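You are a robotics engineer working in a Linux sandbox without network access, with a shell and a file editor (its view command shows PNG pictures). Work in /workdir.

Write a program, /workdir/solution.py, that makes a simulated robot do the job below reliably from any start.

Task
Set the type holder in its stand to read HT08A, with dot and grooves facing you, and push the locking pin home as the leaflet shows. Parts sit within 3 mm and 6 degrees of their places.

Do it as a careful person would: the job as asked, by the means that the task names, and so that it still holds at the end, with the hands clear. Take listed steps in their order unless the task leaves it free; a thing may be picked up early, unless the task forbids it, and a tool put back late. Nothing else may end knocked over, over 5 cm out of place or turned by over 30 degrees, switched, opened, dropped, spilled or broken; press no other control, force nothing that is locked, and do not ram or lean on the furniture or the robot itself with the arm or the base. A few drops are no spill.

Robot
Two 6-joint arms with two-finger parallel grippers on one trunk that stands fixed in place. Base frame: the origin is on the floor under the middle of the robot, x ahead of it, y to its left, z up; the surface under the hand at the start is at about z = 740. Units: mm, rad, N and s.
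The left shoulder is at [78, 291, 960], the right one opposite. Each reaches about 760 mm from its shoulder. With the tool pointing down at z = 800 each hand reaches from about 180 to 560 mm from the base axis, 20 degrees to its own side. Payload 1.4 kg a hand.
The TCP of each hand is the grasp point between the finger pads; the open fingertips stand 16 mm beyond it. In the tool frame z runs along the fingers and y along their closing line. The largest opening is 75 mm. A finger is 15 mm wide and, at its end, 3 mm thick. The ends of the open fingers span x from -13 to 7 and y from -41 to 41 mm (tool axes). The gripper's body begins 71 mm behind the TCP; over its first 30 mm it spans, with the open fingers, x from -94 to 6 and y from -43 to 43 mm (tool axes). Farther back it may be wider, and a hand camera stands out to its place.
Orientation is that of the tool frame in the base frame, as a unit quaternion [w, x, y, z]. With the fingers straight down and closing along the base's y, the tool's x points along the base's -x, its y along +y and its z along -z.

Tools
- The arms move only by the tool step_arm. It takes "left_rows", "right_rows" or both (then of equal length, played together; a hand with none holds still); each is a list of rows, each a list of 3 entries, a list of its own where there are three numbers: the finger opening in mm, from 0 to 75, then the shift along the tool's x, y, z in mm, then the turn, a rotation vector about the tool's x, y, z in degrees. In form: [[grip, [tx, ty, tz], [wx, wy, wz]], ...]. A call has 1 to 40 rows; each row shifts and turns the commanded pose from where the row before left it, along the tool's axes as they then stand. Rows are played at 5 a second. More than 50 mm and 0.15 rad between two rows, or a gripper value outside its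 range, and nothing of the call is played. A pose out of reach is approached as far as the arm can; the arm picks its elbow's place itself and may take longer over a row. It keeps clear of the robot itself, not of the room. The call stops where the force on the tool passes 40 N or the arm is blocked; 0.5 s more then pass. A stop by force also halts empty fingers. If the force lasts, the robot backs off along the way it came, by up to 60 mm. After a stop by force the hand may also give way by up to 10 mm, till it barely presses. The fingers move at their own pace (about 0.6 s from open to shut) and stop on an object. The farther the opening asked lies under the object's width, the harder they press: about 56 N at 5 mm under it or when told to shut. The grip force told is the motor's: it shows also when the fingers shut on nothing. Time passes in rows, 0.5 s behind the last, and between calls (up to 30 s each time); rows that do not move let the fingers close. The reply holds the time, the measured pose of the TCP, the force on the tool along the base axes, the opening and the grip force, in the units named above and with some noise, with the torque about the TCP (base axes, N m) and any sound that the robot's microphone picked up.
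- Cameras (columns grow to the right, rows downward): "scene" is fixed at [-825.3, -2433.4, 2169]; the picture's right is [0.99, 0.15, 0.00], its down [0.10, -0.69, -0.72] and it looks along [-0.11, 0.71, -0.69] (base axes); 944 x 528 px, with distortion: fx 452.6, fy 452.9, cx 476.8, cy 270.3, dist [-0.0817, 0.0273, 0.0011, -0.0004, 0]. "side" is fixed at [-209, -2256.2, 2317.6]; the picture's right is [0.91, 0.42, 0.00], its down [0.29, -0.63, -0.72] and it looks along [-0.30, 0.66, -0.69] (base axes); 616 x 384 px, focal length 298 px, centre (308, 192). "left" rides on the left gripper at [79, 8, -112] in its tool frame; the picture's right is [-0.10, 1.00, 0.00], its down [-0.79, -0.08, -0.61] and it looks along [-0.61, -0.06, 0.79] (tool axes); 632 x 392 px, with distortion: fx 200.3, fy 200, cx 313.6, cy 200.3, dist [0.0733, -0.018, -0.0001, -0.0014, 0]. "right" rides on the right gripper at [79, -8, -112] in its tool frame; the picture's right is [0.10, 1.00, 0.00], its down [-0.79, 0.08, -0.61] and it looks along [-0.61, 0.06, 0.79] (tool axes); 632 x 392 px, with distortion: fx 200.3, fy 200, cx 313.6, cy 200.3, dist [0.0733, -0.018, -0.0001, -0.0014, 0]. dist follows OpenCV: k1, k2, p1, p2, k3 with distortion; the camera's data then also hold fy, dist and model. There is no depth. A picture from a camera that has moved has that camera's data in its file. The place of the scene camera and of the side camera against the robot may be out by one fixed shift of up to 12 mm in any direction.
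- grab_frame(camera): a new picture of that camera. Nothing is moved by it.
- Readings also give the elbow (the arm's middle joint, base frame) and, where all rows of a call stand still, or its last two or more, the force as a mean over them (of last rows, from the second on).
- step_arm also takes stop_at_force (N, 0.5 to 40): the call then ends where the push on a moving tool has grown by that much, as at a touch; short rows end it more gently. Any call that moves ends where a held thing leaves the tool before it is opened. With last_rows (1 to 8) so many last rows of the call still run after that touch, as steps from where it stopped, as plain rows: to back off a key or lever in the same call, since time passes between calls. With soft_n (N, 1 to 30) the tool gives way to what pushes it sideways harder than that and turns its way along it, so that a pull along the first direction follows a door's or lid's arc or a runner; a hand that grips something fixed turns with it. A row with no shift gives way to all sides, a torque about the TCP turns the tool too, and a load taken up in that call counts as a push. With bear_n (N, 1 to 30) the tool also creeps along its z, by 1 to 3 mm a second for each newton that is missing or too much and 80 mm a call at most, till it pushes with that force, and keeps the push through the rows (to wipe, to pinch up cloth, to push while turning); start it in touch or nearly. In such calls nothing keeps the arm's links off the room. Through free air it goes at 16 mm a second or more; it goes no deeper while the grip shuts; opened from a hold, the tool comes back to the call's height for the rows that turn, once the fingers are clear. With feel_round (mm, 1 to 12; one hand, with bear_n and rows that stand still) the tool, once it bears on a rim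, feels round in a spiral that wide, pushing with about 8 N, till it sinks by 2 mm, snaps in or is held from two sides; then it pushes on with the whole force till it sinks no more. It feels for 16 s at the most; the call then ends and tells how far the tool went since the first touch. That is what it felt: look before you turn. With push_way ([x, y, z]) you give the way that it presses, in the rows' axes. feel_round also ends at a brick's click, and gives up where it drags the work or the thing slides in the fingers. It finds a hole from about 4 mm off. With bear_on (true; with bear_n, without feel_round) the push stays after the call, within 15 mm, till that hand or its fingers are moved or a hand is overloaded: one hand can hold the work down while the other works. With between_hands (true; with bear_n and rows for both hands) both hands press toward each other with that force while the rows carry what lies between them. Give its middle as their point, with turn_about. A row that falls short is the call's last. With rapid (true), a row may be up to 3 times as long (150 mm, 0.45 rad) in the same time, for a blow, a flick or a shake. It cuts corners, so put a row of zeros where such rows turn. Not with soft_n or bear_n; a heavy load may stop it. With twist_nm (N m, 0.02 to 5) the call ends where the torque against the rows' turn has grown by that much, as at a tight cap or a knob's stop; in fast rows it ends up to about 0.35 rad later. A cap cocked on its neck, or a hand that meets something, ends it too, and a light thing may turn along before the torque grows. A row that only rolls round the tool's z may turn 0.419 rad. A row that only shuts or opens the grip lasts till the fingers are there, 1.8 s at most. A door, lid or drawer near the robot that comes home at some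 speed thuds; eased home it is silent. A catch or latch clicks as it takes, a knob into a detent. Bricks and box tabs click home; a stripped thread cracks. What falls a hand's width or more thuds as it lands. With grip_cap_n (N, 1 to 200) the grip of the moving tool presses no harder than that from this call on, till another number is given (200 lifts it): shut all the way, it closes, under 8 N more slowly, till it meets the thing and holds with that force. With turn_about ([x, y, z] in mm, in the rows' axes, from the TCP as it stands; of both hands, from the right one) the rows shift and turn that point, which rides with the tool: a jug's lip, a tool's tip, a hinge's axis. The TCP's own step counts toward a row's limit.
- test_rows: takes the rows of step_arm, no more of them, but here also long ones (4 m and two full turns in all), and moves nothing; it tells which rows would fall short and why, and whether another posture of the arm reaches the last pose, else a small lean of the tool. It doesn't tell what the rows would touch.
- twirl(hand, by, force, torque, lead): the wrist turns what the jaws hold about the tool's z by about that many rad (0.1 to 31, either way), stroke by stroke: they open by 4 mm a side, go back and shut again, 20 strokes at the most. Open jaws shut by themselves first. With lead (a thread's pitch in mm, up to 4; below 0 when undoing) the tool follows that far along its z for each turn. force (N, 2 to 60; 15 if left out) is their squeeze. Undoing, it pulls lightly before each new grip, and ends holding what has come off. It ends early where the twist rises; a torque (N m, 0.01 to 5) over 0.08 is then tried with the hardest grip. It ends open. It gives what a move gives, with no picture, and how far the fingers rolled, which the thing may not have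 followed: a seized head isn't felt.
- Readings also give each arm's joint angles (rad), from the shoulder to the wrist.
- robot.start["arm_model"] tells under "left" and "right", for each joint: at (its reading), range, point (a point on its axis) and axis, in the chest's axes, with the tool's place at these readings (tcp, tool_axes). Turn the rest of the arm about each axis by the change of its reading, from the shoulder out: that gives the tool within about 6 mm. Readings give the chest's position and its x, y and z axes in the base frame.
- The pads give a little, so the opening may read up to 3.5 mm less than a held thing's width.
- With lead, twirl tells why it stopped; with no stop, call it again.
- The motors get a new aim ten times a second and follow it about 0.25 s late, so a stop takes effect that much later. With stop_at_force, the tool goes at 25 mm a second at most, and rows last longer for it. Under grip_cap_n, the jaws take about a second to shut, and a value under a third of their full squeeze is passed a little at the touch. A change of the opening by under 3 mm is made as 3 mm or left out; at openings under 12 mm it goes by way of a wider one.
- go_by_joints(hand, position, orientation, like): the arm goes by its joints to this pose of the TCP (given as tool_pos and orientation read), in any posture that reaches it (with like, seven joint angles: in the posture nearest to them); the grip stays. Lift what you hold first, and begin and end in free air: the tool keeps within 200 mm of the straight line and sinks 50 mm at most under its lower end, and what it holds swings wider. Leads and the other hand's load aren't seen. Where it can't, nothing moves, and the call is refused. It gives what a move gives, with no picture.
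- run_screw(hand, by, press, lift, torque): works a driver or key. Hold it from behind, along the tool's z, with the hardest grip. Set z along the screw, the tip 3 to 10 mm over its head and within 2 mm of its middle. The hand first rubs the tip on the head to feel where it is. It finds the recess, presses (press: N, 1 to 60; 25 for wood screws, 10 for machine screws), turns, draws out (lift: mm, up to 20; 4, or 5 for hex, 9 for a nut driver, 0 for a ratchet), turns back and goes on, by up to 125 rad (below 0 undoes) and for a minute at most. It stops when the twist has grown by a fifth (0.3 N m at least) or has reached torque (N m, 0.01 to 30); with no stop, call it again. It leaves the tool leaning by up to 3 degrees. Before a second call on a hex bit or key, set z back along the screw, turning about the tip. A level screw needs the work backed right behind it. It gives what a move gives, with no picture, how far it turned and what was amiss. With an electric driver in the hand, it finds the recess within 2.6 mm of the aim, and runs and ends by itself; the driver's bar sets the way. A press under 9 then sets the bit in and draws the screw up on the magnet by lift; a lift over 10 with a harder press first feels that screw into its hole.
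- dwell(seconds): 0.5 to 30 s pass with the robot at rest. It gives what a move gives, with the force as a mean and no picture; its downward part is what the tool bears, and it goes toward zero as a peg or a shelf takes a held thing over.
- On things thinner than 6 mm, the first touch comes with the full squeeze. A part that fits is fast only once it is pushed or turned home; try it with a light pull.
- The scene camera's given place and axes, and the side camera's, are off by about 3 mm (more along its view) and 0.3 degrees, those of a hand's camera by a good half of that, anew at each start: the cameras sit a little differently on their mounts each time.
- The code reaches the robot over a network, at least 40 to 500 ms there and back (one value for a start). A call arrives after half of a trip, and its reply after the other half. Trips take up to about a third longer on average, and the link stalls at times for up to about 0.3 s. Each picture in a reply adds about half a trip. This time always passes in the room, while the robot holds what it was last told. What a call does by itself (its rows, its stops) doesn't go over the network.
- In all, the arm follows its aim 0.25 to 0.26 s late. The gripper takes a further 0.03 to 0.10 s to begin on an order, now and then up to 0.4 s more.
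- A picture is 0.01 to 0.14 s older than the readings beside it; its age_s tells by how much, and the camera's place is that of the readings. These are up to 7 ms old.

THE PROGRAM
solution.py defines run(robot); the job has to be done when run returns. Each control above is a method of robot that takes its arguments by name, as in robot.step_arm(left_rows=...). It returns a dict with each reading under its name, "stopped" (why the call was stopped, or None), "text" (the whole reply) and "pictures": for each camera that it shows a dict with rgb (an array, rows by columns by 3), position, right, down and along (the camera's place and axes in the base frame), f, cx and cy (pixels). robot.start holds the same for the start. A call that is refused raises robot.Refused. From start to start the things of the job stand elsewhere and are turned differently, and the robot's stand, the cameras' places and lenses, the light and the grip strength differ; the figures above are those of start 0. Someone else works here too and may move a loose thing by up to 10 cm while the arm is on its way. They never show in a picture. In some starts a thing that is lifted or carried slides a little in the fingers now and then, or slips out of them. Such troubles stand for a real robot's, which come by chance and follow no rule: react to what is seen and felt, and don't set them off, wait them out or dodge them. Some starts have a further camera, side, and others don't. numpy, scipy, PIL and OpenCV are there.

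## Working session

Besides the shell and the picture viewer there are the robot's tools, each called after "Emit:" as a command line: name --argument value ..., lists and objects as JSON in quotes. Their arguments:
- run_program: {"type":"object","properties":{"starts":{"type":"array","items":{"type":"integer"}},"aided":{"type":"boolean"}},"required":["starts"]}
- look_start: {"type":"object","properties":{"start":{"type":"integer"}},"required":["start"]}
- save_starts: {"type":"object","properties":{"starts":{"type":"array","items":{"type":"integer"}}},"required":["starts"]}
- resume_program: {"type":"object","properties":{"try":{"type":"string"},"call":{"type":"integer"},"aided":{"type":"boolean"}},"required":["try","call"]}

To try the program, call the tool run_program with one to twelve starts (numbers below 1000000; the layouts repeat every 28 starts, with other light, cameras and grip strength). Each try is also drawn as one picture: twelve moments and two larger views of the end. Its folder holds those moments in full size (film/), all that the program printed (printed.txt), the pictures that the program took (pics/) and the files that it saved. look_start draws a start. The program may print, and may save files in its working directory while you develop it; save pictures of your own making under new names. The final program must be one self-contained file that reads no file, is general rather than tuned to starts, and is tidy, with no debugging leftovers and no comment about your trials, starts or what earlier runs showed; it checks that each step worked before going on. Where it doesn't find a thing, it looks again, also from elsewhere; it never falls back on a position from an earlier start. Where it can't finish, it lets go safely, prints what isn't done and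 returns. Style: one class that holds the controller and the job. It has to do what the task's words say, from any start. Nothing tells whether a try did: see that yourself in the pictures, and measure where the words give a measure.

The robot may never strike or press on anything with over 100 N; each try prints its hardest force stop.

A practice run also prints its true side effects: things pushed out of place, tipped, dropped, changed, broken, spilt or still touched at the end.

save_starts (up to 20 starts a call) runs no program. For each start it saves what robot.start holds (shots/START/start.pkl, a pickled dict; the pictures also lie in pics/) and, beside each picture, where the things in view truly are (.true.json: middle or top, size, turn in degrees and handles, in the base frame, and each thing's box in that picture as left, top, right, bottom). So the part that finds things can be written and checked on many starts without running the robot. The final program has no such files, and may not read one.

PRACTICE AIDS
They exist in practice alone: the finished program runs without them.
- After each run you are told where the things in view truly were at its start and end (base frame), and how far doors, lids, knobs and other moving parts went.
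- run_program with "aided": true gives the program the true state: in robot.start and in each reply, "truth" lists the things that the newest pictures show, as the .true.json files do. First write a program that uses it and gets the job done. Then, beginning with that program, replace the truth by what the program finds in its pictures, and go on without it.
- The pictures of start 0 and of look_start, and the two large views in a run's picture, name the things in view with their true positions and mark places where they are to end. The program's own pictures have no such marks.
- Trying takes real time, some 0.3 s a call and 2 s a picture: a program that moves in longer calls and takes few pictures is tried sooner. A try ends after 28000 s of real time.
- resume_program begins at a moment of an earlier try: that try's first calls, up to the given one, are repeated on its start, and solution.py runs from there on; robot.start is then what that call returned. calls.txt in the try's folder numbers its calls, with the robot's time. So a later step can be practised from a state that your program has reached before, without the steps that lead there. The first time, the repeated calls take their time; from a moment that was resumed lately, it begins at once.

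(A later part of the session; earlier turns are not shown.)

```bash
cd /workdir && cat src/e_room.py src/f_read.py
```

```text
# ---------------------------------------------------------------- what stands on the table

TALLEST = 835.0
LEAFLET_SLOPE = 1.8
CELL = 4.0
CORNER = np.array([140.0, -360.0, TABLE + 2])
GRID = (145, 215, 21)
VOXELS = (CORNER + CELL * lattice(*map(np.arange, GRID))).astype(np.float32)
COLUMNS = VOXELS.reshape(GRID + (3,))[:, :, 0, :2]


def voxel_pixels(view):
    """The voxels that a view sees from near enough, and the number of the pixel of each."""
    if not hasattr(view, "voxels"):
        pose = view.pose.astype(np.float32)
        near = np.flatnonzero(norm(VOXELS - pose[:3, 3]) < 520)
        u, v = np.round(project(Record(lens=view.lens, pose=pose), VOXELS[near])).astype(np.int32).T
        inside = (u >= 0) & (u < view.lens.size[0]) & (v >= 0) & (v < view.lens.size[1])
        near, pixels = near[inside].astype(np.int32), (v * view.lens.size[0] + u)[inside]
        shown = view.clear.ravel()[pixels] > 0
        view.voxels = near[shown], pixels[shown]
    return view.voxels


def vote(views, known=()):
    """For each kind of pixel, in how many views each voxel lies on it."""
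    votes = np.zeros((8, len(VOXELS)), np.uint8)
    for view in views:
        voxels, pixels = voxel_pixels(view)
        kinds = np.where(silhouette(view, known, 2) & (view.kinds != BARE), KNOWN, view.kinds)
        votes[kinds.ravel()[pixels], voxels] += 1
    return votes.reshape((8,) + GRID).astype(np.float32)


def at_voxels(volume, P, order=0):
    index = np.moveaxis((P - CORNER) / CELL, -1, 0)
    return ndimage.map_coordinates(volume, index, order=order, mode="nearest")


def hull(votes):
    """The share of the views that don't see through each voxel, and the table's extent."""
    seen = votes.sum(axis=0)
    through = votes[BARE] + votes[WOOD] * (VOXELS[:, 2].reshape(GRID) > TABLE + 18) + 0.3 * votes[KNOWN]
    solid = 1 - through / (seen - 0.7 * votes[KNOWN] + 1e-3)
    bare = erode((votes[BARE][..., 0] > 0.5 * seen[..., 0]) | (votes[WOOD][..., 4] > 0.5 * seen[..., 4]), 3)
    labels = ndimage.label(bare)[0]
    bare = np.pad(labels == np.bincount(labels[labels > 0], minlength=2).argmax(), 20)
    closed = ndimage.distance_transform_edt(ndimage.distance_transform_edt(~bare) < 14) > 12
    extent = ndimage.binary_fill_holes(closed)[20:-20, 20:-20]
    count = np.cumsum(extent, axis=1)
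    return solid, extent | (count > 0) & (count < count[:, -1:]) & (COLUMNS[..., 0] < 400)  # the front rim is straight


def inside_things(things, margin):
    inside = np.zeros(len(VOXELS), bool)
    for thing in things:
        near = np.flatnonzero(norm(VOXELS - thing.pose[:3, 3].astype(np.float32)) < thing.shape.radius + margin)
        inside[near] |= box_distance(apply(inv(thing.pose), VOXELS[near]), thing.shape.boxes) < margin
    return inside.reshape(GRID)


def map_room(views, things, stand):
    """What is in the way besides the known things: low clutter, the leaflets and the wall."""
    solid, extent = hull(vote(views, things))
    filled = (solid > 0.83) | inside_things(things, 0)
    layers = np.argmax(np.pad(np.cumsum(np.where(filled, 1, -1.5), axis=2), ((0, 0), (0, 0), (1, 0))), axis=2)
    x, y = COLUMNS[..., 0], COLUMNS[..., 1]
    free = extent & (layers < 3)
    wall = np.median(np.max(y * free, axis=1)[free.any(axis=1)])
    front = np.median(x[free.argmax(axis=0), 0][free.any(axis=0)])
    before_table = (np.cumsum(free, axis=0) == 0) & (x < front + 25)
    layers[before_table | (y > wall - 12) | inside_things(things, 6).any(axis=2)] = 0
    unseen_top, behind_stand = layers == GRID[2], x > stand.pose[0, 3] + 90
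    leaflets = 3 + LEAFLET_SLOPE * np.cumsum(unseen_top & behind_stand, axis=0)
    least = np.where(behind_stand & (y > stand.pose[1, 3] - 240), 0, GRID[2] + 3)
    layers = np.where(unseen_top, np.maximum(leaflets, least), layers)
    return clear_room(Record(layers=layers, wall=wall, table=erode(extent & ~before_table, 3) > 0), ())


def clear_room(room, things):
    """Takes out of the map what has turned out to be these things."""
    room.layers = ndimage.grey_opening(room.layers * ~inside_things(things, 8).any(axis=2), 2)
    distance = CELL * (ndimage.distance_transform_edt(np.arange(52) >= room.layers[..., None]) - 0.5)
    room.distance = distance.astype(np.float32)
    return room


def room_distance(room, P):
    """The table, being flat and at a known height, counts as 3 mm lower."""
    return np.minimum(at_voxels(room.distance, P, 1), np.minimum(P[..., 2] - TABLE + 3, room.wall - P[..., 1]))


# ---------------------------------------------------------------- searching for the parts

def edge_score(edges, poses, views, level):
    """How well the edges lie on those of the pictures at each pose."""
    poses, edges = poses.astype(np.float32), edges.astype(np.float32)
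    total, count = np.zeros(len(poses)), np.zeros(len(poses))
    for view in views:
        near = np.flatnonzero(lookup(view.clear, project(view, poses[:, :3, 3]))
                              * (norm(poses[:, :3, 3] - view.pose[:3, 3]) < 450))
        if len(near):
            seen = inv(view.pose).astype(np.float32) @ poses[near]
            uv = to_pixels(view.lens, apply(seen, edges[:, 0]))
            along = doubled(to_pixels(view.lens, apply(seen, edges[:, 0] + edges[:, 1])) - uv)
            shown = facing(edges, -np.einsum("nji,nj->ni", seen[:, :3, :3], seen[:, :3, 3])) * lookup(view.clear, uv)
            total[near] += np.sum(np.sum(sample(view.fields[level], uv) * along, axis=2) * shown, axis=1)
            count[near] += shown.sum(axis=1)
    return total / (count + 0.4 * len(edges))


def distinct(poses, scores, count, reach, gap):
    """The best poses that differ by gap at the points in reach."""
    order = np.argsort(-scores)[:200 * count]
    marks, kept = apply(poses[order], reach).reshape(len(order), -1), []
    open_ = np.ones(len(order), bool)
    while open_.any() and len(kept) < count:
        kept.append(open_.argmax())
        open_ &= norm(marks - marks[kept[-1]]) > gap
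    return poses[order[kept]]


def climb(edges, poses, views, rounds, turning=(1, 1, 1), tries=40):
    """Shakes each pose towards a better score, by (mm, degrees, blur level) a round."""
    random = np.random.default_rng(0)
    for move, degrees, level in rounds:
        x = random.normal(size=(len(poses), tries, 6)) * np.r_[[move] * 3, np.radians(degrees) * np.array(turning)]
        x[:, 0] = 0
        shaken = np.repeat(poses[:, None], tries, axis=1)
        shaken[..., :3, 3] += x[..., :3]
        shaken[..., :3, :3] = (Rotation.from_rotvec(x[..., 3:].reshape(-1, 3)).as_matrix()
                               .reshape(x.shape[:2] + (3, 3)) @ shaken[..., :3, :3])
        scores = edge_score(edges, shaken.reshape(-1, 4, 4), views, level).reshape(-1, tries)
        poses = shaken[np.arange(len(poses)), scores.argmax(axis=1)]
    return poses, scores.max(axis=1)


def pointing(step, lowest=0, highest=90):
    """Frames whose x axes cover a band of the sphere, with their y axes level."""
    return np.concatenate([rz(np.linspace(0, 360, max(1, round(360 * np.cos(np.radians(up)) / step)), endpoint=False))
                           @ ry(-up) for up in np.arange(lowest, highest + 1, step)])


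def views_of(views, point, reach=450):
    return [view for view in views
            if norm(view.pose[:3, 3] - point) < reach and lookup(view.clear, project(view, point[None]))[0]]


def sunk(thing, others):
    """How deep a thing's pose puts it into the table or into other things."""
    P = apply(thing.pose, thing.shape.skin)
    return max([TABLE - P[:, 2].min()] + [-box_distance(apply(inv(o.pose), P), o.shape.boxes).min() for o in others])


def come_to_rest(thing, views, others):
    """Lays a part that is nearly flat on the table or on another thing exactly there; gives whether it is."""
    up = max(np.vstack([thing.pose[:3, :3].T, -thing.pose[:3, :3].T]), key=lambda axis: axis[2])
    pose = twisted(thing.pose, np.r_[0, 0, 0, np.cross(up, EZ)])
    lowest, steps = apply(pose, thing.shape.skin)[:, 2].min(), np.arange(7, -7, -0.25)
    plumb = np.r_[apply(pose, thing.shape.centre)[:2], lowest] + np.outer(steps, EZ)
    solid = plumb[:, 2] < TABLE
    for other in others:
        solid |= box_distance(apply(inv(other.pose), plumb), other.shape.boxes) < 0
    if up[2] < 0.96 or solid.argmax() == 0:
        return False
    flat = refit(sighting(detailed(thing), shift(z=steps[solid.argmax()]) @ pose), views_of(views, pose[:3, 3]), RESTING,
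                 others=others, reaches=(3, 2, 1.5, 1.5))
    if flat.agreement < thing.agreement - 0.1:
        return False
    thing.pose = flat.pose
    return True


def best_fit(shape, poses, views, prior=LOOSE, others=()):
    fits = [refit(sighting(shape, pose), views_of(views, pose[:3, 3]), prior, others=others,
                  reaches=(3, 2, 2, 1.5, 1.5)) for pose in poses]
    for thing in fits:
        thing.agreement -= 0.04 * max(sunk(thing, others) - 3.5, 0)
    return max(fits, key=lambda thing: (thing.agreement - 0.33) * np.sqrt(thing.samples), default=None)


def find_fixture(shape, views, solid, extent, turn, others=()):
    """Finds a thing that stands on the table, turned by up to so many degrees from facing the robot."""
    low, high = max(shape.boxes, key=lambda box: box[1, 2] * np.prod(box[1] - box[0]))
    inner = (low + high) / 2 + (high - low) * lattice((-0.35, 0, 0.35), (-0.3, 0.3), (-0.2, 0.25))
    places = shift(*COLUMNS[extent].T, TABLE) @ rz(-90)
    places = places[np.sum(at_voxels(solid * ~inside_things(others, 0), apply(places, inner)) < 0.6, axis=1) < 2]
    if not len(places):
        return None
    poses = (places[:, None] @ rz(np.arange(-turn, turn + 1, 5))).reshape(-1, 4, 4)
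    poses = distinct(poses, edge_score(shape.edges[::6], poses, views, 1), 8, np.zeros((1, 3)), 10)
    poses, scores = climb(shape.edges[::2], poses, views, [(1.5, 2, 1), (1, 1, 0), (0.5, 0.5, 0)], (0, 0, 1))
    return best_fit(shape, poses[np.argsort(-scores)[:3]], views, spread(3, (0.2, 0.2, 5)), others)


def line_field(views, where):
    """For each voxel a matrix T, such that d T d tells how well the views show an edge along d."""
    field, count = np.zeros((len(VOXELS), 3, 3), np.float32), np.full(len(VOXELS), 1, np.float32)
    for view in views:
        voxels = voxel_pixels(view)[0]
        voxels = voxels[where.ravel()[voxels]]
        uv = project(view, VOXELS[voxels])
        J = np.stack([project(view, VOXELS[voxels] + d) - uv for d in np.eye(3)], axis=2)
        J /= norm(J.reshape(-1, 6))[:, None, None] / np.sqrt(2) + 1e-6
        c, s = sample(view.fields[1], uv).T
        field[voxels] += np.swapaxes(J, 1, 2) @ np.moveaxis([[c, s], [s, -c]], 2, 0) @ J
        count[voxels] += 1
    return field.reshape(-1, 9) / count[:, None]


def voxel_steps(P):
    return np.round(P / CELL).astype(int) @ [GRID[1] * GRID[2], GRID[2], 1]


def red_dot(pose, views, others):
    """Evidence that the holder's dot is where this pose has it; below 0 if it is seen not to be."""
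    dot, evidence = apply(pose, lattice((-2, 2), [-13.5], (-13, -9))), 0.0
    for view in views:
        toward = view.pose[:3, 3] - dot[0]
        weight = np.clip(-2 * unit(toward) @ pose[:3, 1] - 0.3, 0, 1) * in_sight(view, dot, others).all()
        warm = sample(view.hue[..., 0], project(view, np.vstack([dot, dot + 14 * pose[:3, 0], dot - 14 * pose[:3, 0]])))
        evidence += weight * (norm(toward) < 450) * np.clip(4 * (warm[:4].mean() - np.median(warm[4:])) - 0.8, -0.5, 1)
    return evidence


def turn_to_dot(holder, views, others):
    poses = [holder.pose, holder.pose @ rz(180)]
    evidence = [red_dot(pose, views, others) for pose in poses]
    holder.pose, holder.sure = poses[np.argmax(evidence)], abs(evidence[0] - evidence[1]) > 0.45
    return holder


def find_holder(views, solid, extent, others):
    solid = np.clip((solid - 0.5) / 0.3, 0, 1) * ~inside_things(others, 1) * extent[..., None]
    core = ndimage.uniform_filter(solid, 5)
    field = line_field(views, ndimage.maximum_filter(core, 9) > 0.5)
    core = core.ravel()
    centres = np.flatnonzero((core > 0.55) & (VOXELS[:, 2] > TABLE + 11) & (VOXELS[:, 2] < TABLE + 68))
    rolls, rails = rx(np.arange(0, 90, 15)), lattice(np.linspace(-40, 40, 7), (-13.5, 13.5), (-13.5, 13.5))
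    poses, merits = [np.zeros((0, 4, 4))], []
    for axis in pointing(7):
        d = axis[:3, 0]
        full = centres[(np.abs(VOXELS[centres, 2] - TABLE - 45) < 41 - 40 * d[2]) | (d[2] > 0.9)]
        full = full[core.take(full[:, None] + voxel_steps(np.outer((-34, -17, 17, 34), d)), mode="clip").min(axis=1) > 0.5]
        lines = field @ np.outer(d, d).ravel().astype(np.float32)
        merit = lines.take(full[:, None, None] + voxel_steps(apply(axis @ rolls, rails)), mode="clip").mean(axis=2)
        order = np.argsort(-merit.max(axis=1))
        best = order[np.unique(np.round(VOXELS[full[order], :2] / 24) @ [100, 1], return_index=True)[1]]
        poses.append(shift(*VOXELS[full[best]].T) @ axis @ rolls[merit[best].argmax(axis=1)])
        merits += list(merit[best].max(axis=1))
    if not merits:
        return []
    poses, merits = np.concatenate(poses), np.array(merits)
    cells = np.round(poses[:, :2, 3] / 60) @ [100, 1]
    poses = np.concatenate([distinct(poses[cells == cell], merits[cells == cell], 4, np.outer((-40, 40), EX), 16)
                            for cell in np.unique(cells) if merits[cells == cell].max() > 0.45 * merits.max()])
    prism = box_edges(-HEAD_HALF, HEAD_HALF, gap=13)
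    poses, scores = climb(prism, poses, views, [(2, 4, 1), (1.5, 3, 1), (1, 2, 1), (1, 2, 0), (0.6, 1, 0)])
    poses = distinct(poses, scores, 20, np.outer((-40, 40), EX), 6)
    poses = (poses[:, None] @ rx(np.arange(0, 360, 90)) @ shift(z=13.5)).reshape(-1, 4, 4)
    poses = poses[apply(poses, HOLDER.skin)[..., 2].min(axis=1) > TABLE - 9]
    poses = poses[np.argsort(-edge_score(HOLDER.edges, poses, views, 0))[:8]]
    poses, scores = climb(HOLDER.edges[::2], poses, views, [(1.5, 1.5, 0), (0.7, 0.7, 0)])
    holder = best_fit(HOLDER, poses[np.argsort(-scores)[:5]], views, others=others)
    holder.name = "holder"
    return [turn_to_dot(holder, views, others)]


def find_pin(views, votes, extent, others):
    brass = ndimage.gaussian_filter(votes[BRASS] / (votes.sum(axis=0) + 1), 0.7) * extent[..., None]
    brass[inside_things(others, 2)] = 0
    found = []
    for _ in range(3):
        if brass.max() < 0.12:
            break
        head = VOXELS[brass.argmax()]
        brass[(norm(VOXELS - head) < 25).reshape(GRID)] = 0
        poses = shift(*head) @ pointing(3, -30, 30) @ shift(-PIN_HEAD / 2)
        rod = edge((-84, 0, 0), (-1, 0, 0), EZ, -EZ, gap=5)
        poses = poses[apply(poses, rod[:1, 0])[:, 0, 2] > TABLE - 4]
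        poses = distinct(poses, edge_score(rod, poses, views, 1), 3, rod[:1, 0], 12)
        poses, _ = climb(rod, poses, views, [(1.5, 1.5, 1), (1, 1, 1)])
        found.append(best_fit(PIN, poses, views, others=others))
        found[-1].name, found[-1].sure = "pin", True
    return sorted(found, key=lambda thing: thing.agreement)[-1:]


# ---------------------------------------------------------------- reading the types

WORD = "HT08A"
READABLE = 18
PEN = 1.05  # half the width of a stroke


def oval(y, wide, high):
    angles = np.linspace(0, 2 * np.pi, 17)
    return list(zip(wide * np.cos(angles), y + high * np.sin(angles)))


STROKES = {"H": [[(-3.2, -4.4), (-3.2, 4.4)], [(3.2, -4.4), (3.2, 4.4)], [(-3.2, 0), (3.2, 0)]],
           "T": [[(-3.5, 4.3), (3.5, 4.3)], [(0, 4.3), (0, -4.4)]],
           "0": [oval(0, 2.8, 4.4)],
           "8": [oval(2.3, 2.2, 2.1), oval(-2.1, 2.6, 2.3)],
           "A": [[(-4.1, -4.3), (0, 4.5), (4.1, -4.3)], [(-2.7, -1.5), (2.7, -1.5)]],
           "V": [[(-3.7, 4.5), (0, -4.4), (3.7, 4.5)]],
           "M": [[(-3.8, -4.4), (-3.8, 4.4), (0, -0.5), (3.8, 4.4), (3.8, -4.4)]],
           "X": [[(-3.9, -4.4), (3.9, 4.4)], [(-3.9, 4.4), (3.9, -4.4)]]}
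LETTERS = "".join(STROKES)
TYPE_TURNS = (rx((0, 180))[:, None] @ rz((0, 90, 180, 270))).reshape(-1, 4, 4)
LETTER_FACES = (shift(z=21.5), shift(0, -7, 8) @ rx(90))
FACE = lattice(*[np.arange(-12, 12) + 0.5] * 2, [0]).reshape(24, 24, 3) * 0.8


def segments(letter):
    return [(np.r_[a, 0], np.r_[b, 0]) for stroke in STROKES[letter] for a, b in zip(stroke, stroke[1:])]


def ink_distance(letter, P):
    return cKDTree(np.vstack([spaced(a, b, 0.3) for a, b in segments(letter)])).query(P)[0] - PEN


def letter_edges(letter):
    """The outlines of a type's letters, on its top and its front."""
    edges = []
    for a, b in segments(letter):
        count = round(norm(b - a) / 1.2) or 1
        for out in np.outer((-1, 1), np.cross(EZ, unit(b - a))):
            edges += [[a + (b - a) * (k + 0.5) / count + PEN * out, unit(b - a), EZ, EZ, out] for k in range(count)]
    edges = np.array(edges)
    edges = edges[ink_distance(letter, edges[:, 0] + 0.3 * edges[:, 4]) > 0.25]
    return np.vstack([edges @ face[:3, :3].T + np.outer(np.eye(5)[0], face[:3, 3]) for face in LETTER_FACES])


def face_patterns():
    """The spectra of the letters and of what lies beyond each side of their face."""
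    patterns = [np.clip(0.5 - ink_distance(letter, FACE) / 0.8, 0, 1) for letter in LETTERS]
    patterns += [np.clip(0.5 + (side * FACE[..., k] - 7) / 0.8, 0, 1) for k in (0, 1) for side in (-1, 1)]
    return np.fft.rfft2(np.pad(patterns, ((0, 0), (8, 8), (8, 8)), mode="edge"))


PATTERNS = face_patterns()
LETTERED = {letter: make_shape([TYPE.edges, letter_edges(letter)], TYPE.boxes) for letter in LETTERS}


def detailed(thing):
    """A thing's shape with all the edges that are known of it."""
    return LETTERED[thing.name] if thing.shape is TYPE and thing.sure else thing.shape


def read_face(view, face, others):
    """Evidence for each letter on a face, against its being blank."""
    corners = apply(face, lattice((-5, 5), (-5, 5), [0.5]))
    if unit(view.pose[:3, 3] - face[:3, 3]) @ face[:3, 2] < 0.25 or not in_sight(view, corners, others).all():
        return np.zeros(len(LETTERS))
    uv = project(view, apply(face, FACE))
    J = np.stack([uv[13, 12] - uv[12, 12], uv[12, 13] - uv[12, 12]], axis=1)
    waves = np.stack(np.meshgrid(np.fft.fftfreq(40), np.fft.rfftfreq(40), indexing="ij"), axis=-1)
    fading = np.exp(-0.5 * (2 * np.pi * 0.75 * norm(waves @ np.linalg.inv(J))) ** 2)
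    patterns = np.fft.irfft2(PATTERNS * fading)[:, 12:28, 12:28].reshape(len(PATTERNS), -1)
    nudges = lattice(*[np.arange(-3, 4) * 0.4] * 2)
    seen = sample(view.grey, uv[4:20, 4:20].reshape(-1, 2) + nudges[:, None], cv2.INTER_CUBIC)
    plain = np.linalg.qr(np.c_[patterns[len(LETTERS):].T, np.ones(256)])[0]
    letters, seen = (A - A @ plain @ plain.T for A in (patterns[:len(LETTERS)], seen))
    overlap, power = seen @ letters.T, np.sum(letters ** 2, axis=1)
    contrast = np.maximum(overlap / power, 0.3)
    total = np.sum(seen ** 2, axis=1, keepdims=True) + 256 * 0.02 ** 2
    left = 1 - (2 * contrast * overlap - contrast ** 2 * power) / total
    details = min(256 * abs(np.linalg.det(J)), 200) / 15
    return np.max(-details * np.log(left) - 0.6 * norm(nudges)[:, None] ** 2, axis=0)


def read_view(view, pose, others):
    """Evidence for each way round of a type at a pose, and each letter."""
    return np.array([sum(read_face(view, pose @ turn @ face, others) for face in LETTER_FACES) for turn in TYPE_TURNS])


def read_type(thing, evidence, others):
    """Adds evidence to what is known of a type, and turns its pose so that its letters are on top and in front."""
    tally = thing.tally + evidence + np.zeros((len(TYPE_TURNS), len(LETTERS)))
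    taken = [other.name for other in others if other.sure]
    scores = tally - [8 * (letter in taken) for letter in LETTERS]
    turn, letter = np.unravel_index(scores.argmax(), scores.shape)
    thing.pose, thing.name, thing.evidence = thing.pose @ TYPE_TURNS[turn], LETTERS[letter], scores.max()
    thing.tally = tally[angle_between((TYPE_TURNS[turn] @ TYPE_TURNS)[:, None], TYPE_TURNS).argmin(axis=1)]
    thing.sure = thing.evidence > max(READABLE, np.sort(scores.ravel())[-2] + 9)


def as_shown(thing, view, others):
    """A thing as one picture shows it, which may be a little out of place."""
    return refit(sighting(thing.shape, thing.pose), [view], spread(2, 0.5), across_view(view, thing.pose[:3, 3], 4), others,
                 reaches=(2, 1.5, 1.5), wobble=0.01)


def type_poses(seed, black, views):
    """Likely poses of a type that covers the seed: standing, lying or leaning."""
    steps = np.arange(-3, 4) * 2.5
    spots, along = seed[:2] + lattice(steps, steps), shift(z=np.arange(-16, 17, 4))
    families = [(shift(*spots.T, TABLE + 21.5 + floor), range(0, 90, 15), 2) for floor in (0, PLATE)]
    families += [(shift(*spots[::2].T, TABLE + 7)[:, None, None] @ pointing(10, 0, 0)[:18, None] @ ry(90) @ along, [0], 3),
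                 (shift(*(seed + lattice(*[steps[1:-1]] * 3)[::2]).T)[:, None, None] @ pointing(15)[:, None] @ ry(90) @ along,
                  range(0, 90, 30), 4)]
    shell = np.array([(15 * np.cos(a), 15 * np.sin(a), z) for z in (-12, 0, 12) for a in np.arange(6) + 0.5])
    likely = []
    for poses, rolls, count in families:
        poses = poses.reshape(-1, 4, 4)
        line = apply(poses, np.outer(np.linspace(-17, 17, 5), EZ))
        fill = at_voxels(black, line, 1).mean(axis=1) - (line[..., 2].min(axis=1) < TABLE + 2)
        poses, fill = poses[np.argsort(-fill)[:1500]], np.sort(fill)[::-1][:1500]
        fill -= 0.4 * at_voxels(black, apply(poses, shell), 1).mean(axis=1)
        poses = distinct(poses, fill, 150 // len(rolls), np.outer((-20, 20), EZ), 3)
        poses = (poses[:, None] @ rz(rolls)).reshape(-1, 4, 4)
        likely.append(distinct(poses, edge_score(TYPE.edges[::4], poses, views, 1), count, TYPE.skin[::12], 14))
    poses, scores = climb(TYPE.edges[::3], np.concatenate(likely), views, [(1.2, 4, 1), (1, 3, 0), (0.6, 2, 0)], tries=25)
    return distinct(poses, scores, 3, np.outer((-20, 20), EZ), 4)


def find_types(views, votes, region, others, tries=26):
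    """Everything in the region that may be a type, best first."""
    black = votes[BLACK] / (votes.sum(axis=0) + 0.5) * region * ~inside_things(others, 1)
    peaks, found = ndimage.gaussian_filter(black, 1), []
    for _ in range(tries):
        if peaks.max() < 0.35:
            break
        seed = VOXELS[peaks.argmax()]
        peaks[(norm(VOXELS - seed) < 12).reshape(GRID)] = 0
        near, known = views_of(views, seed), [*others, *(thing for thing in found if thing.evidence > READABLE)]
        fits = [refit(sighting(TYPE, pose), near, others=known, reaches=(3, 2, 1.5, 1.5))
                for pose in type_poses(seed, ndimage.gaussian_filter(black, 0.6), near)]
        for thing in fits:
            read_type(thing, sum(read_view(view, thing.pose, known) for view in near), known)
        found.append(max(fits, key=merit))
        peaks[inside_things(found[-1:], 6)] = 0
        black[inside_things(found[-1:], 2)] *= found[-1].evidence < READABLE
    found.sort(key=merit, reverse=True)
    solid = [other for other in others if other.shape is TYPE or other.shape is HOLDER]
    return [thing for i, thing in enumerate(found)
            if all(overlap(thing, other) < (0.15 if other.shape is TYPE else 0.5) for other in found[:i] + solid)]


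def merit(thing):
    return thing.evidence + 100 * thing.agreement


def overlap(thing, other):
    inner = lattice((-4, 4), (-4, 4), (-18, -9, 0, 9, 18))
    return np.mean(box_distance(apply(inv(other.pose) @ thing.pose, inner), other.shape.boxes) < 0)
```

```bash
cd /workdir && cat src/g_hold.py src/m_ctrl.py
```

```text
# ---------------------------------------------------------------- ways to hold and seat the parts

PAD = 10.0  # from the TCP to the middle of a fingertip's pad
ENDWISE = 40.0  # a grip that is wider holds a type by its ends
SKEW = np.array([40.0, 18.0, 5.0])  # degrees: how far a grasp may be turned, leant and pitched
JAMMING = 22.0  # degrees: turned by much more, a standing type or the pin's head jams between the fingers
REGRASP = 5.0  # the cost of setting a part down to grip it anew
PIN_ROLLS = (rx((-20, 0, 20))[:, None] @ rz((0, 180))).reshape(-1, 4, 4)
ALL_ROUND, FROM_ABOVE = range(-180, 180, 10), range(110, 251, 10)
HAND_CORNERS, CORNER_ROOM = (values[ConvexHull(hand_points(26)[0]).vertices] for values in hand_points(26))
PAD_POINTS = np.array([(x, 0, z) for z in range(14, -14, -2) for x in range(6, -34, -2)
                       if x > np.interp(-z, -FINGER[:, 0], FINGER[:, 1])], float)


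def slides(across, along):
    """The ways in which a part may shift and turn between the fingers."""
    x, z, pitch = lattice(across, along, range(-33, 34, 3)).T
    return shift(x, 0, z + PAD) @ ry(pitch) @ shift(z=-PAD)


def grasps_on(box, turns, across, along, pitches, weight, centre):
    """Tool poses that pinch a box along the y axis of each turn, and what each costs for a weak hold."""
    x, z, pitch = lattice(across, along, pitches).T
    tools = (shift(*box.mean(axis=0)) @ turns[:, None] @ shift(x, 0, z) @ ry(pitch) @ shift(z=-PAD)).reshape(-1, 4, 4)
    touching = box_distance(apply(tools, PAD_POINTS), box[None]) < 0
    enough = touching.sum(axis=1) > 1.15 * min(np.min(box[1] - box[0]), 14)
    tools, touching = tools[enough], touching[enough]
    share = touching / touching.sum(axis=1, keepdims=True)
    middle = share @ PAD_POINTS
    patch = np.sum(share * norm(PAD_POINTS - middle[:, None]), axis=1)
    lever = norm((apply(inv(tools), [centre])[:, 0] - middle)[:, ::2])
    return tools, (10 + 0.15 * weight * lever) / patch + 0.1 * np.abs(middle[:, 0] + 2)


def equip(shape, size, weight, centre, sink, holds, rests):
    """Adds to a shape its grasps and its poses of rest on a table, with their costs.

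    sink is how far the fingers go beyond a grasp to be sure of its depth."""
    shape.size, shape.weight, shape.centre, shape.sink = np.array(size), weight, np.array(centre, float), sink
    shape.reach = norm(shape.skin - centre).max()
    shape.grasps, shape.costs = map(np.concatenate, zip(*[grasps_on(*hold, weight, centre) for hold in holds]))
    shape.rests = [(shift(z=-apply(turn, shape.skin)[:, 2].min()) @ turn @ shift(*-shape.centre * [1, 1, 0]), cost)
                   for turn, cost in rests]


def span(shape, grasps):
    """The width of a part between the fingers."""
    by_shaft = (shape is PIN) & (grasps[..., 0, 3] + PAD * grasps[..., 0, 2] < -8)
    return np.where(by_shaft, 5.0, shape.size[np.abs(grasps[..., :3, 1]).argmax(axis=-1)])


equip(TYPE, 2 * TYPE_HALF, 0.6, (0, 0, 0), 1.0,
      [(TYPE.boxes[0], rz((0, 90, 180, 270)), (-3, 0, 3), (-18, -10, 0, 6, 11, 15, 18), ALL_ROUND),
       (TYPE.boxes[0], rx((-90, 90)), (-2, 2), (-2, 2), ALL_ROUND)],
      [(rx(0), 0), (rx(90), 2), (rx(-90), 2), (ry(90), 2), (ry(-90), 2)])
equip(HOLDER, 2 * HEAD_HALF, 4.6, (0, 0, -21), 1.0,
      [(HOLDER.boxes[0], rz((0, 180)), (-30, -15, 0, 15, 30), (-5, 0, 4), ALL_ROUND),
       (HOLDER.boxes[0], rx((-90, 90)), (-36, -28, -20, 20, 28, 36), (-6, 0, 6), ALL_ROUND)],
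      [(rx(0), 0.5), (ry(90), 1), (ry(-90), 1)])
equip(PIN, (18, 14, 14), 0.4, (-12, 0, 0), 3.5,
      [(PIN.boxes[1], PIN_ROLLS, (-3, 0, 3), (0, 2, 4), FROM_ABOVE),
       (PIN.boxes[1] + [(0, 0, 0), (0, 0, 3)], rz((-90, 90)), (-3, 0, 3), (5, 6.5), FROM_ABOVE),
       (np.array([(-90, -2.5, -2.5), (-4, 2.5, 2.5)]), PIN_ROLLS, range(-30, 31, 15), (3.5, 5), FROM_ABOVE)],
      [(ry(-2.9), 0)])
TYPE.slides = slides(range(-20, 21, 2), range(-20, 31, 2))
HOLDER.slides = slides(range(-48, 49, 3), range(-30, 34, 3))
PIN.slides = slides([0], (0, 3))
TYPE.costs += 3.0 * (span(TYPE, TYPE.grasps) != 14)
PIN.costs += 6.0 * (span(PIN, PIN.grasps) != 14)
PIN.costs += norm(PIN.grasps[:, 0, :3] + [np.cos(0.45), 0, np.sin(0.45)])


# A seat is one way to set a part. hole: its mouth (z outward); foot: the end of the part that enters; low: the foot's
# point that leads; depth, least (mm): how far it goes in, and how far it has to be led; lean (degrees), bias and
# hover (mm): how it comes; press, keep, slide and push (N): the forces to land, to stay down, to rub and to finish.


def holder_seats(stand):
    return [Record(hole=stand @ shift(z=SEAT), foot=shift(z=-HOLDER_HEIGHT), low=SHANK_RADIUS * way, depth=39.0,
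                   least=39.0, lean=13.0, bias=4.0, hover=25.0, press=3.0, keep=2.0, slide=4.0, push=8.0, cost=0.0,
                   hands=HANDS) for way in (EX, -EY)]


def type_seats(holder, slot):
    return [Record(hole=holder @ shift((slot - 2) * SLOT_PITCH), foot=shift(z=-TYPE_HALF[2]),
                   low=np.array([7.0, back, 0]), depth=SLOT_DEPTH, least=8.0, lean=lean, bias=bias, hover=33.0,
                   press=2.5, keep=3.0, slide=4.2, push=4.0, cost=0.3 * (back < 0) + 2.0 * (lean < 20), hands=HANDS)
            for lean, bias in ((21.0, 5.8), (14.0, 4.2)) for back in (7, -7)]


def pin_seats(holder):
    return [Record(hole=holder @ shift(*PIN_HOLE) @ ry(90) @ rz(roll), foot=shift(-PIN_SHAFT) @ ry(90), low=0 * EX,
                   depth=90.0, least=87.5, lean=0.0, bias=0.0, hover=22.0, push=12.0, cost=0.0, hands=HANDS[1:])
            for roll in (0, -20, 20)]


def seat_pose(seat, height, aside=0.0, lean=0.0):
    """The part's pose with its foot so far out of the hole, moved and leaning towards its low point."""
    way = unit(seat.low)
    return (seat.hole @ shift(*(seat.low + aside * way + height * EZ))
            @ frame(rotation(np.cross(EZ, way) * np.radians(lean))) @ shift(*-seat.low) @ inv(seat.foot))


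def way_up(tools):
    """The steepest way up that the part between open fingers doesn't bar."""
    return unit(EZ - tools[..., :3, 1] * tools[..., 2:3, 1])


def moved(M, by):
    return shift(*np.moveaxis(by, -1, 0)) @ M


def askew(tools, skews):
    """Tool poses turned, leant and pitched about their pads; closing fingers turn a loose part along."""
    pads = (shift(*np.moveaxis(tools[..., :3, 3] + PAD * tools[..., :3, 2], -1, 0))
            @ spin(2, np.arctan2(tools[..., 1, 1], tools[..., 0, 1])))
    return pads @ rz(skews[..., 0]) @ ry(skews[..., 1]) @ rx(skews[..., 2]) @ inv(pads) @ tools


def crowding(room, barred=np.inf):
    """The cost of having only so much room."""
    return np.where(room > 1, 6 / (1 + np.maximum(room, 1)), barred + 3 * (1 - room))


def alike(poses, pose):
    return (norm(poses[:, :3, 3] - pose[:3, 3]) < 15) & (angle_between(poses, pose) < 25)


def cheapest_chain(start, efforts, prices, weak, finish):
    """The costs of the best way over one to three rests, and those rests.

    Costs are by hand and grasp: start to pick the part up, efforts to reach it at each rest, weak for the hold and
    finish to seat it. Without finish the way ends at its first rest."""
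    onward, worth = finish, prices
    for _ in range(0 if finish is None else 3):
        worth = prices + REGRASP + np.min(efforts + (weak + onward), axis=(1, 2))
        onward = np.minimum(finish, np.min(efforts + worth[:, None, None], axis=0))
    chain = [np.argmin(np.min(start + efforts, axis=(1, 2)) + worth)]
    while finish is not None and len(chain) < 3:
        side, k = np.unravel_index(np.argmin(efforts[chain[-1]] + weak + onward), finish.shape)
        if finish[side, k] <= onward[side, k]:
            break
        chain.append(np.argmin(efforts[:, side, k] + worth))
    return start + efforts[chain[0]] + worth[chain[0]], chain


def title(name):
    return f"type {name}" if len(name) == 1 else name


# ---------------------------------------------------------------- the robot and its job

ORDER = ("holder", *WORD, "pin")
PROBES = np.array([(3.5, 0), (2, 3), (2, -3), (7, 0)])  # mm down and aside
SWINGS = np.array([rz(way) @ rx(-4) @ rz(-way) for way in (0, *range(0, 361, 30), 0)] + [np.eye(4)])
STIFFNESS = np.array([300, 380, 340, 23, 27, 20.0])  # N m / rad
FRICTION = np.radians([0.06, 0.28, 0.14, 0.38, 0.40, 0.42])
BACKLASH = np.radians(0.1)
NUDGES = np.radians(0.7) * hadamard(8)[:, 1:7]  # small moves that leave each joint's play on a known side
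CRUISE = 825.0  # the lowest point of a hand and its load in travel
PARKED = {"left": (leaning(290, 335, 950), leaning(350, 335, 1080, 0, 30)),  # aside, and well out of the way
          "right": (leaning(310, -370, 950), leaning(350, -370, 1080, 0, 30))}
OUTLOOKS = leaning(0, 0, 0, *lattice(range(-180, 180, 20), range(-45, 31, 15), (-25, 0, 25)).T)
SPOKES = rz(np.arange(0, 360, 15))[:, :3, 0]
SIGHTS = unit([(0, 0, 1), (0, -0.4, 1), (0.7, -0.2, 1), (-0.7, -0.2, 1)])  # in a camera's frame
SURVEY = {"left": [(260, 290, 900, -10, 0, -30), (360, 320, 900, -80, -5, -15), (520, 290, 890, -100, -15, 10),
                   (540, 180, 900, -120, -5, 30), (350, 100, 910, -130, -30, 20), (490, 40, 890, -130, 10, 5),
                   (230, 70, 930, 0, 15, 20), (510, 30, 900, 70, -25, -25), (470, 340, 890, 80, 20, 10),
                   (280, 220, 900, 110, -25, 15), (270, 260, 950, 80, 5, -35)],
          "right": [(350, -200, 900, -90, -30, 15), (230, -10, 950, -20, 20, 25), (440, -220, 890, -80, 25, -5),
                    (420, 60, 900, -40, -25, 10), (280, -90, 900, 100, -25, -5), (520, 30, 900, 120, -20, -25),
                    (430, -210, 890, 100, 35, 5), (540, -130, 920, 130, 0, -30), (240, -210, 960, 90, 30, -5)]}


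class Trouble(Exception):
    """A step that did not work."""


def other_hand(hand):
    return HANDS[hand == "left"]


class TypeSetter:
    """Drives both arms and does the job."""

    def __init__(self, robot):
        self.robot = robot
        self.reply = robot.start
        self.things, self.fixed, self.parts, self.last_seen = [], [], {}, {}
        self.misses, self.failures, self.shifted, self.rested, self.surveys = [], [], [], [], []
        self.stand = self.area = self.room = self.table = None
        self.arms = {hand: arm_geometry(robot.start["arm_model"][hand]) for hand in HANDS}
        for hand, arm in self.arms.items():
            picture = robot.start["pictures"][hand]
            tool = robot.start["arm_model"][hand]
            arm.aim = axes_frame(tool["tool_axes"], np.array(tool["tcp"]) + SHOULDER_Z * EZ)
            arm.mount = inv(arm.aim) @ camera_pose(picture)
            arm.lens = lens_of(picture)
            arm.q = arm.goal = solve_joints(arm, arm.aim)[0]
            arm.errors, arm.lag, arm.slack, arm.trim = USUAL_ERRORS, np.zeros(6), np.zeros(6), np.zeros(6)
            arm.grip, arm.hue, arm.held, arm.masks, arm.stops = 75.0, None, None, {}, 0

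    # ------------------------------------------------------------ readings

    def note(self, reply):
        self.reply = reply
        for hand, arm in self.arms.items():
            q = solve_joints(arm, read_pose(reply, hand))[0]
            arm.q, arm.lag = q, np.clip(arm.lag + (q - arm.q) / BACKLASH, -1, 1)
            if arm.held:
                arm.held.pose = self.tool(hand) @ arm.held.grip
        return reply

    def frames(self, hand):
        """Where the links and the tool truly are."""
        arm = self.arms[hand]
        return base_error(arm) @ link_frames(arm, arm.q + joint_error(arm, gravity_load(link_frames(arm, arm.q)), arm.lag))

    def tool(self, hand):
        return self.frames(hand)[6]

    def motor_angles(self, hand, pose):
        """The joint readings at which the tool truly has this pose."""
        arm = self.arms[hand]
        q = solve_joints(arm, inv(base_error(arm)) @ pose)[0]
        return q - joint_error(arm, gravity_load(link_frames(arm, q)), arm.lag)

    def opening(self, hand):
        return self.reply[hand + "_width"]

    def holding(self, thing):
        return next((hand for hand in HANDS if self.arms[hand].held is thing), None)

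    def clear_pixels(self, hand, view):
        """Where the robot itself is not in a camera's picture."""
        arm, other, width = self.arms[hand], other_hand(hand), round(self.opening(hand))
        if width not in arm.masks:
            arm.masks[width] = own_hand_mask(arm.lens, true_mount(arm), width)
        return 1 - (arm.masks[width] | other_arm_mask(view, self.frames(other), self.opening(other)))

    def look(self, hand):
        arm = self.arms[hand]
        picture = self.robot.grab_frame(camera=hand)["pictures"][hand]
        q = solve_joints(arm, camera_pose(picture) @ inv(arm.mount))[0]
        view = Record(hand=hand, rgb=picture["rgb"], lens=arm.lens, q=q, lag=arm.lag, scatter=np.zeros(6),
                      load=gravity_load(link_frames(arm, q)))
        place_view(arm, view)
        view.clear = self.clear_pixels(hand, view)
        add_colours(view)
        add_edges(view)
        if arm.hue is not None:
            mark_table(view, arm.hue)
        view.reckoned = view.pose
        if self.table:
            align(view, self.table)
        return view

    # ------------------------------------------------------------ room to move

    def others(self, *apart):
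        """The known things but these and those in the hands."""
        return [thing for thing in self.things if not self.holding(thing) and thing not in apart]

    def distance(self, P, apart=()):
        """How far points are from the table, the trunk and all that stands on the table."""
        d = P[..., 2] - TALLEST if self.room is None else room_distance(self.room, P)
        near = P[..., 0] < 230
        d[near] = np.minimum(d[near], box_distance(P[near], TRUNK))
        low = P[..., 2] < TALLEST + 50
        P, gap = P[low], d[low]
        for thing in self.others(*apart):
            near = np.sum((P - thing.pose[:3, 3]) ** 2, axis=1) < (thing.shape.radius + 30) ** 2
            gap[near] = np.minimum(gap[near], box_distance(apply(inv(thing.pose), P[near]), thing.shape.boxes))
        d[low] = gap
        return d

    def body(self, hand, poses, opening, load):
        """Points of the hand, its load and the forearm at each tool pose, and the room to allow round each."""
        points, room = hand_points(round(self.opening(hand) if opening is None else opening))
        if load is not None:
            points, room = np.vstack([points, load]), np.r_[room, np.zeros(len(load))]
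        beads, radii = arm_beads(link_frames(self.arms[hand], solve_joints(self.arms[hand], poses)[0]))
        return np.concatenate([apply(poses, points), beads[:, 5:]], axis=1), np.r_[room, radii[5:]]

    def clearance(self, hand, poses, opening=None, load=None, apart=()):
        """The room that an arm has at each tool pose; load holds points that ride in the tool."""
        bodies = (self.body(hand, some, opening, load) for some in np.array_split(poses, len(poses) // 200 + 1))
        arm = self.arms[hand]
        read = tool_pose(arm, solve_joints(arm, inv(base_error(arm)) @ poses)[0] - arm.errors[:6])
        guard = np.min(box_distance(apply(read, GUARD_BALLS[:, :3]), TRUNK[:1]) - GUARD_BALLS[:, 3], axis=1)
        return np.minimum(np.concatenate([np.min(self.distance(P, apart) - room, axis=1) for P, room in bodies]), guard)

    def arm_gap(self, hand, poses, parked=False):
        """The room between the arms with one of them at each tool pose, and the other as it is or parked."""
        other = other_hand(hand)
        P, room = self.body(hand, np.asarray(poses), None, self.load(hand))
        some = (np.arange(len(room)) % 5 == 0) | (room > 10)
        P, frames = P[:, some], self.frames(other)
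        if parked:
            frames = link_frames(self.arms[other], solve_joints(self.arms[other], PARKED[other][0])[0])
        centres, sizes = arm_beads(frames)
        gap = np.minimum(box_distance(apply(inv(frames[6]), P), HAND_OUTLINE),
                         np.min(norm(P[:, :, None] - centres) - sizes, axis=2) - 20)
        held = self.arms[other].held
        if held:
            gap = np.minimum(gap, box_distance(apply(inv(frames[6] @ held.grip), P), held.shape.boxes))
        return np.min(gap - room[some], axis=1) - 10

    def freedom(self, hand, poses):
        return np.minimum(self.clearance(hand, poses, load=self.load(hand)), self.arm_gap(hand, poses))

    def load(self, hand):
        held = self.arms[hand].held
        return None if held is None else apply(held.grip, held.shape.skin)

    def joint_line(self, hand, A, B, stride=32.0):
        """Tool poses from A to B with all joints moving evenly."""
        arm = self.arms[hand]
        a, b = solve_joints(arm, np.array([A, B]))[0]
        poses = tool_pose(arm, np.linspace(a, b, 21))
        pace = max(norm(np.diff(poses[:, :3, 3], axis=0)).max() / stride,
                   angle_between(poses[1:], poses[:-1]).max() / (stride * 0.19))
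        return list(tool_pose(arm, np.linspace(a, b, int(20 * pace) + 2)[1:]))

    def route(self, hand, goal):
        """Stops on a free way to the goal, or None."""
        start = self.tool(hand)
        ends = np.array([start, goal])
        least = np.minimum(self.freedom(hand, ends) - 1.5, 15)
        tried = {}

        def free(A, B):
            key = A.tobytes() + B.tobytes()
            if key not in tried:
                poses = np.array(self.joint_line(hand, A, B, 14.0))
                gone = norm(poses[:, None, :3, 3] - ends[:, :3, 3])
                need = np.minimum((least + 0.15 * gone).min(axis=1), 15)
                tried[key] = np.all(self.freedom(hand, poses) >= need)
            return tried[key]

        def above(M):
            inward = unit((self.arms[hand].links[0] - M[:3, 3]) * [1, 1, 0])
            poses = [moved(M, up * EZ + back * inward) for up in (35, 70, 110, 160) for back in (0, 45, -45)]
            return [M] + [pose for pose in poses if solve_joints(self.arms[hand], pose)[1] > 0.05]

        side = 1 if hand == "left" else -1
        hubs = [[]] + [[leaning(x, side * y, 960, -20 * side, 15)] for x, y in ((380, 220), (330, 330), (400, 80))]
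        ways = [[start, A, *hub, B, goal] for hub in hubs for A in above(start) for B in above(goal)]
        ways.sort(key=lambda way: norm(np.diff(np.array(way)[:, :3, 3], axis=0)).sum() + 200 * len(way))
        for way in ways:
            if free(*way[:2]) and free(*way[-2:]) and all(free(A, B) for A, B in zip(way[1:-2], way[2:-1])):
                return way
        return None

    # ------------------------------------------------------------ motion

    def rows(self, hand, aims):
        """The rows that take the arm's aim through these poses, and where they leave it."""
        arm, rows = self.arms[hand], []
        end = arm.aim
        for aim in aims:
            count = int(max(norm(aim[:3, 3] - end[:3, 3]) / 45, angle_between(aim, end) / 8)) + 1
            for pose in between(end, aim, count):
                step = inv(end) @ pose
                move, turn = step[:3, 3].round(1), np.degrees(rotation_vector(step)).round(1)
                rows.append([float(arm.grip), move.tolist(), turn.tolist()])
                end = end @ frame(rotation(np.radians(turn)), move)
        return rows, end

    def play(self, hand, aims):
        arm = self.arms[hand]
        rows, arm.aim = self.rows(hand, aims)
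        for first in range(0, len(rows), 40):
            reply = self.note(self.robot.step_arm(**{hand + "_rows": rows[first:first + 40]}))
            if reply["stopped"] or "out of reach" in reply["text"]:
                arm.aim = read_pose(reply, hand)
                arm.slack, arm.trim = np.zeros(6), np.zeros(6)
                arm.stops += bool(reply["stopped"])
                raise Trouble(f"the {hand} arm stopped short: {reply['stopped'] or 'out of reach'}")

    def follow(self, hand, poses, force=np.zeros(3), at=np.zeros(3), hold=2):
        """Moves through poses, with leads for friction, the load and a force (one, or one per pose) at a tool point."""
        arm, aims = self.arms[hand], []
        weight = arm.held.shape.weight if arm.held else 0.0
        for pose, push in zip(poses, np.broadcast_to(force, (len(poses), 3))):
            goal, margin = solve_joints(arm, pose)
            if margin < -0.3:
                raise Trouble(f"a place is out of the {hand} arm's reach")
            arm.slack, arm.goal = np.clip(arm.slack + 2 * (goal - arm.goal), -FRICTION, FRICTION), goal
            q = self.motor_angles(hand, pose)
            frames = link_frames(arm, q)
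            torque = (push @ jacobian(frames, apply(frames[6], at))[:3]
                      + weight * jacobian(frames, apply(frames[6], 15 * EZ))[2]) / 1000
            aims.append(tool_pose(arm, q + arm.slack + arm.trim + torque / STIFFNESS))
        self.play(hand, aims + aims[-1:] * hold)

    def straight(self, hand, pose, stride=12.0, **options):
        start = self.tool(hand)
        count = int(max(norm(pose[:3, 3] - start[:3, 3]), angle_between(start, pose) / 0.3) / stride) + 1
        self.follow(hand, between(start, pose, count), **options)

    def settle(self, hand, pose, within=0.9):
        arm = self.arms[hand]
        for _ in range(5):
            tool = self.tool(hand)
            if norm(tool[:3, 3] - pose[:3, 3]) < within and angle_between(tool, pose) < 0.6 * within:
                break
            short = self.motor_angles(hand, pose) - arm.q
            arm.slack = np.clip(arm.slack + 1.5 * short, -FRICTION, FRICTION)
            arm.trim = arm.trim + 0.5 * short
            self.follow(hand, [pose], hold=1)

    def travel(self, hand, goal):
        """Goes by a free way, if there is one."""
        way = self.route(hand, goal) if self.arm_gap(hand, [goal])[0] > 0 else None
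        if not way:
            return False
        poses = [pose for A, B in zip(way, way[1:]) if A is way[0] or not np.allclose(A, B)
                 for pose in self.joint_line(hand, A, B)]
        if self.arm_gap(hand, poses).min() < 50:
            aims = [tool_pose(self.arms[hand], self.motor_angles(hand, pose)) for pose in poses]
            if "would meet" in self.robot.test_rows(**{hand + "_rows": self.rows(hand, aims)[0][:40]})["text"]:
                return False
        self.follow(hand, poses, hold=3)
        return True

    def give_way(self, hand, poses):
        """Takes the other arm away if it is near these poses."""
        if self.arm_gap(hand, poses).min() < 30:
            self.park(other_hand(hand), self.arm_gap(hand, poses, True).min() < 20)

    def move(self, hand, goal, further=()):
        self.give_way(hand, [goal, *further])
        for far in (False, True, None):
            if self.travel(hand, goal):
                return
            if far is not None:
                self.park(other_hand(hand), far)
        raise Trouble(f"no free way for the {hand} arm")

    def park(self, hand, far=False):
        place = PARKED[hand][int(far)]
        if norm(self.tool(hand)[:3, 3] - place[:3, 3]) > 30 and not self.travel(hand, place):
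            raise Trouble(f"no free way back for the {hand} arm")

    def raised(self, hand, tool, way=EZ):
        """The tool's pose drawn up to the height of travel, or as near to it as the arm reaches."""
        lowest = self.body(hand, tool[None], None, self.load(hand))[0][..., 2].min()
        poses = moved(tool, np.outer(np.linspace(0, max(CRUISE - lowest, 10) / way[2], 12), way))
        return poses[np.flatnonzero(np.r_[solve_joints(self.arms[hand], poses[1:])[1] < 0.03, True])[0]]

    def rise(self, hand):
        """Goes up clear; a load that lies under the trunk's rim is also drawn forward."""
        tool, way = self.tool(hand), way_up(self.tool(hand))
        if self.arms[hand].held:
            x, _, z = apply(tool, self.load(hand)).T
            way = unit(EZ + EX * np.clip(np.max((TRUNK[0, 1, 0] + 8 - x) / np.maximum(TRUNK[0, 0, 2] - z, 20)), 0, 1))
        high = self.raised(hand, tool, way)
        self.follow(hand, [twisted(tool, twist_between(tool, high) * share) for share in np.linspace(0.2, 1, 9) ** 2])

    def set_grip(self, hand, opening):
        self.arms[hand].grip = opening
        self.play(hand, [self.arms[hand].aim])
```

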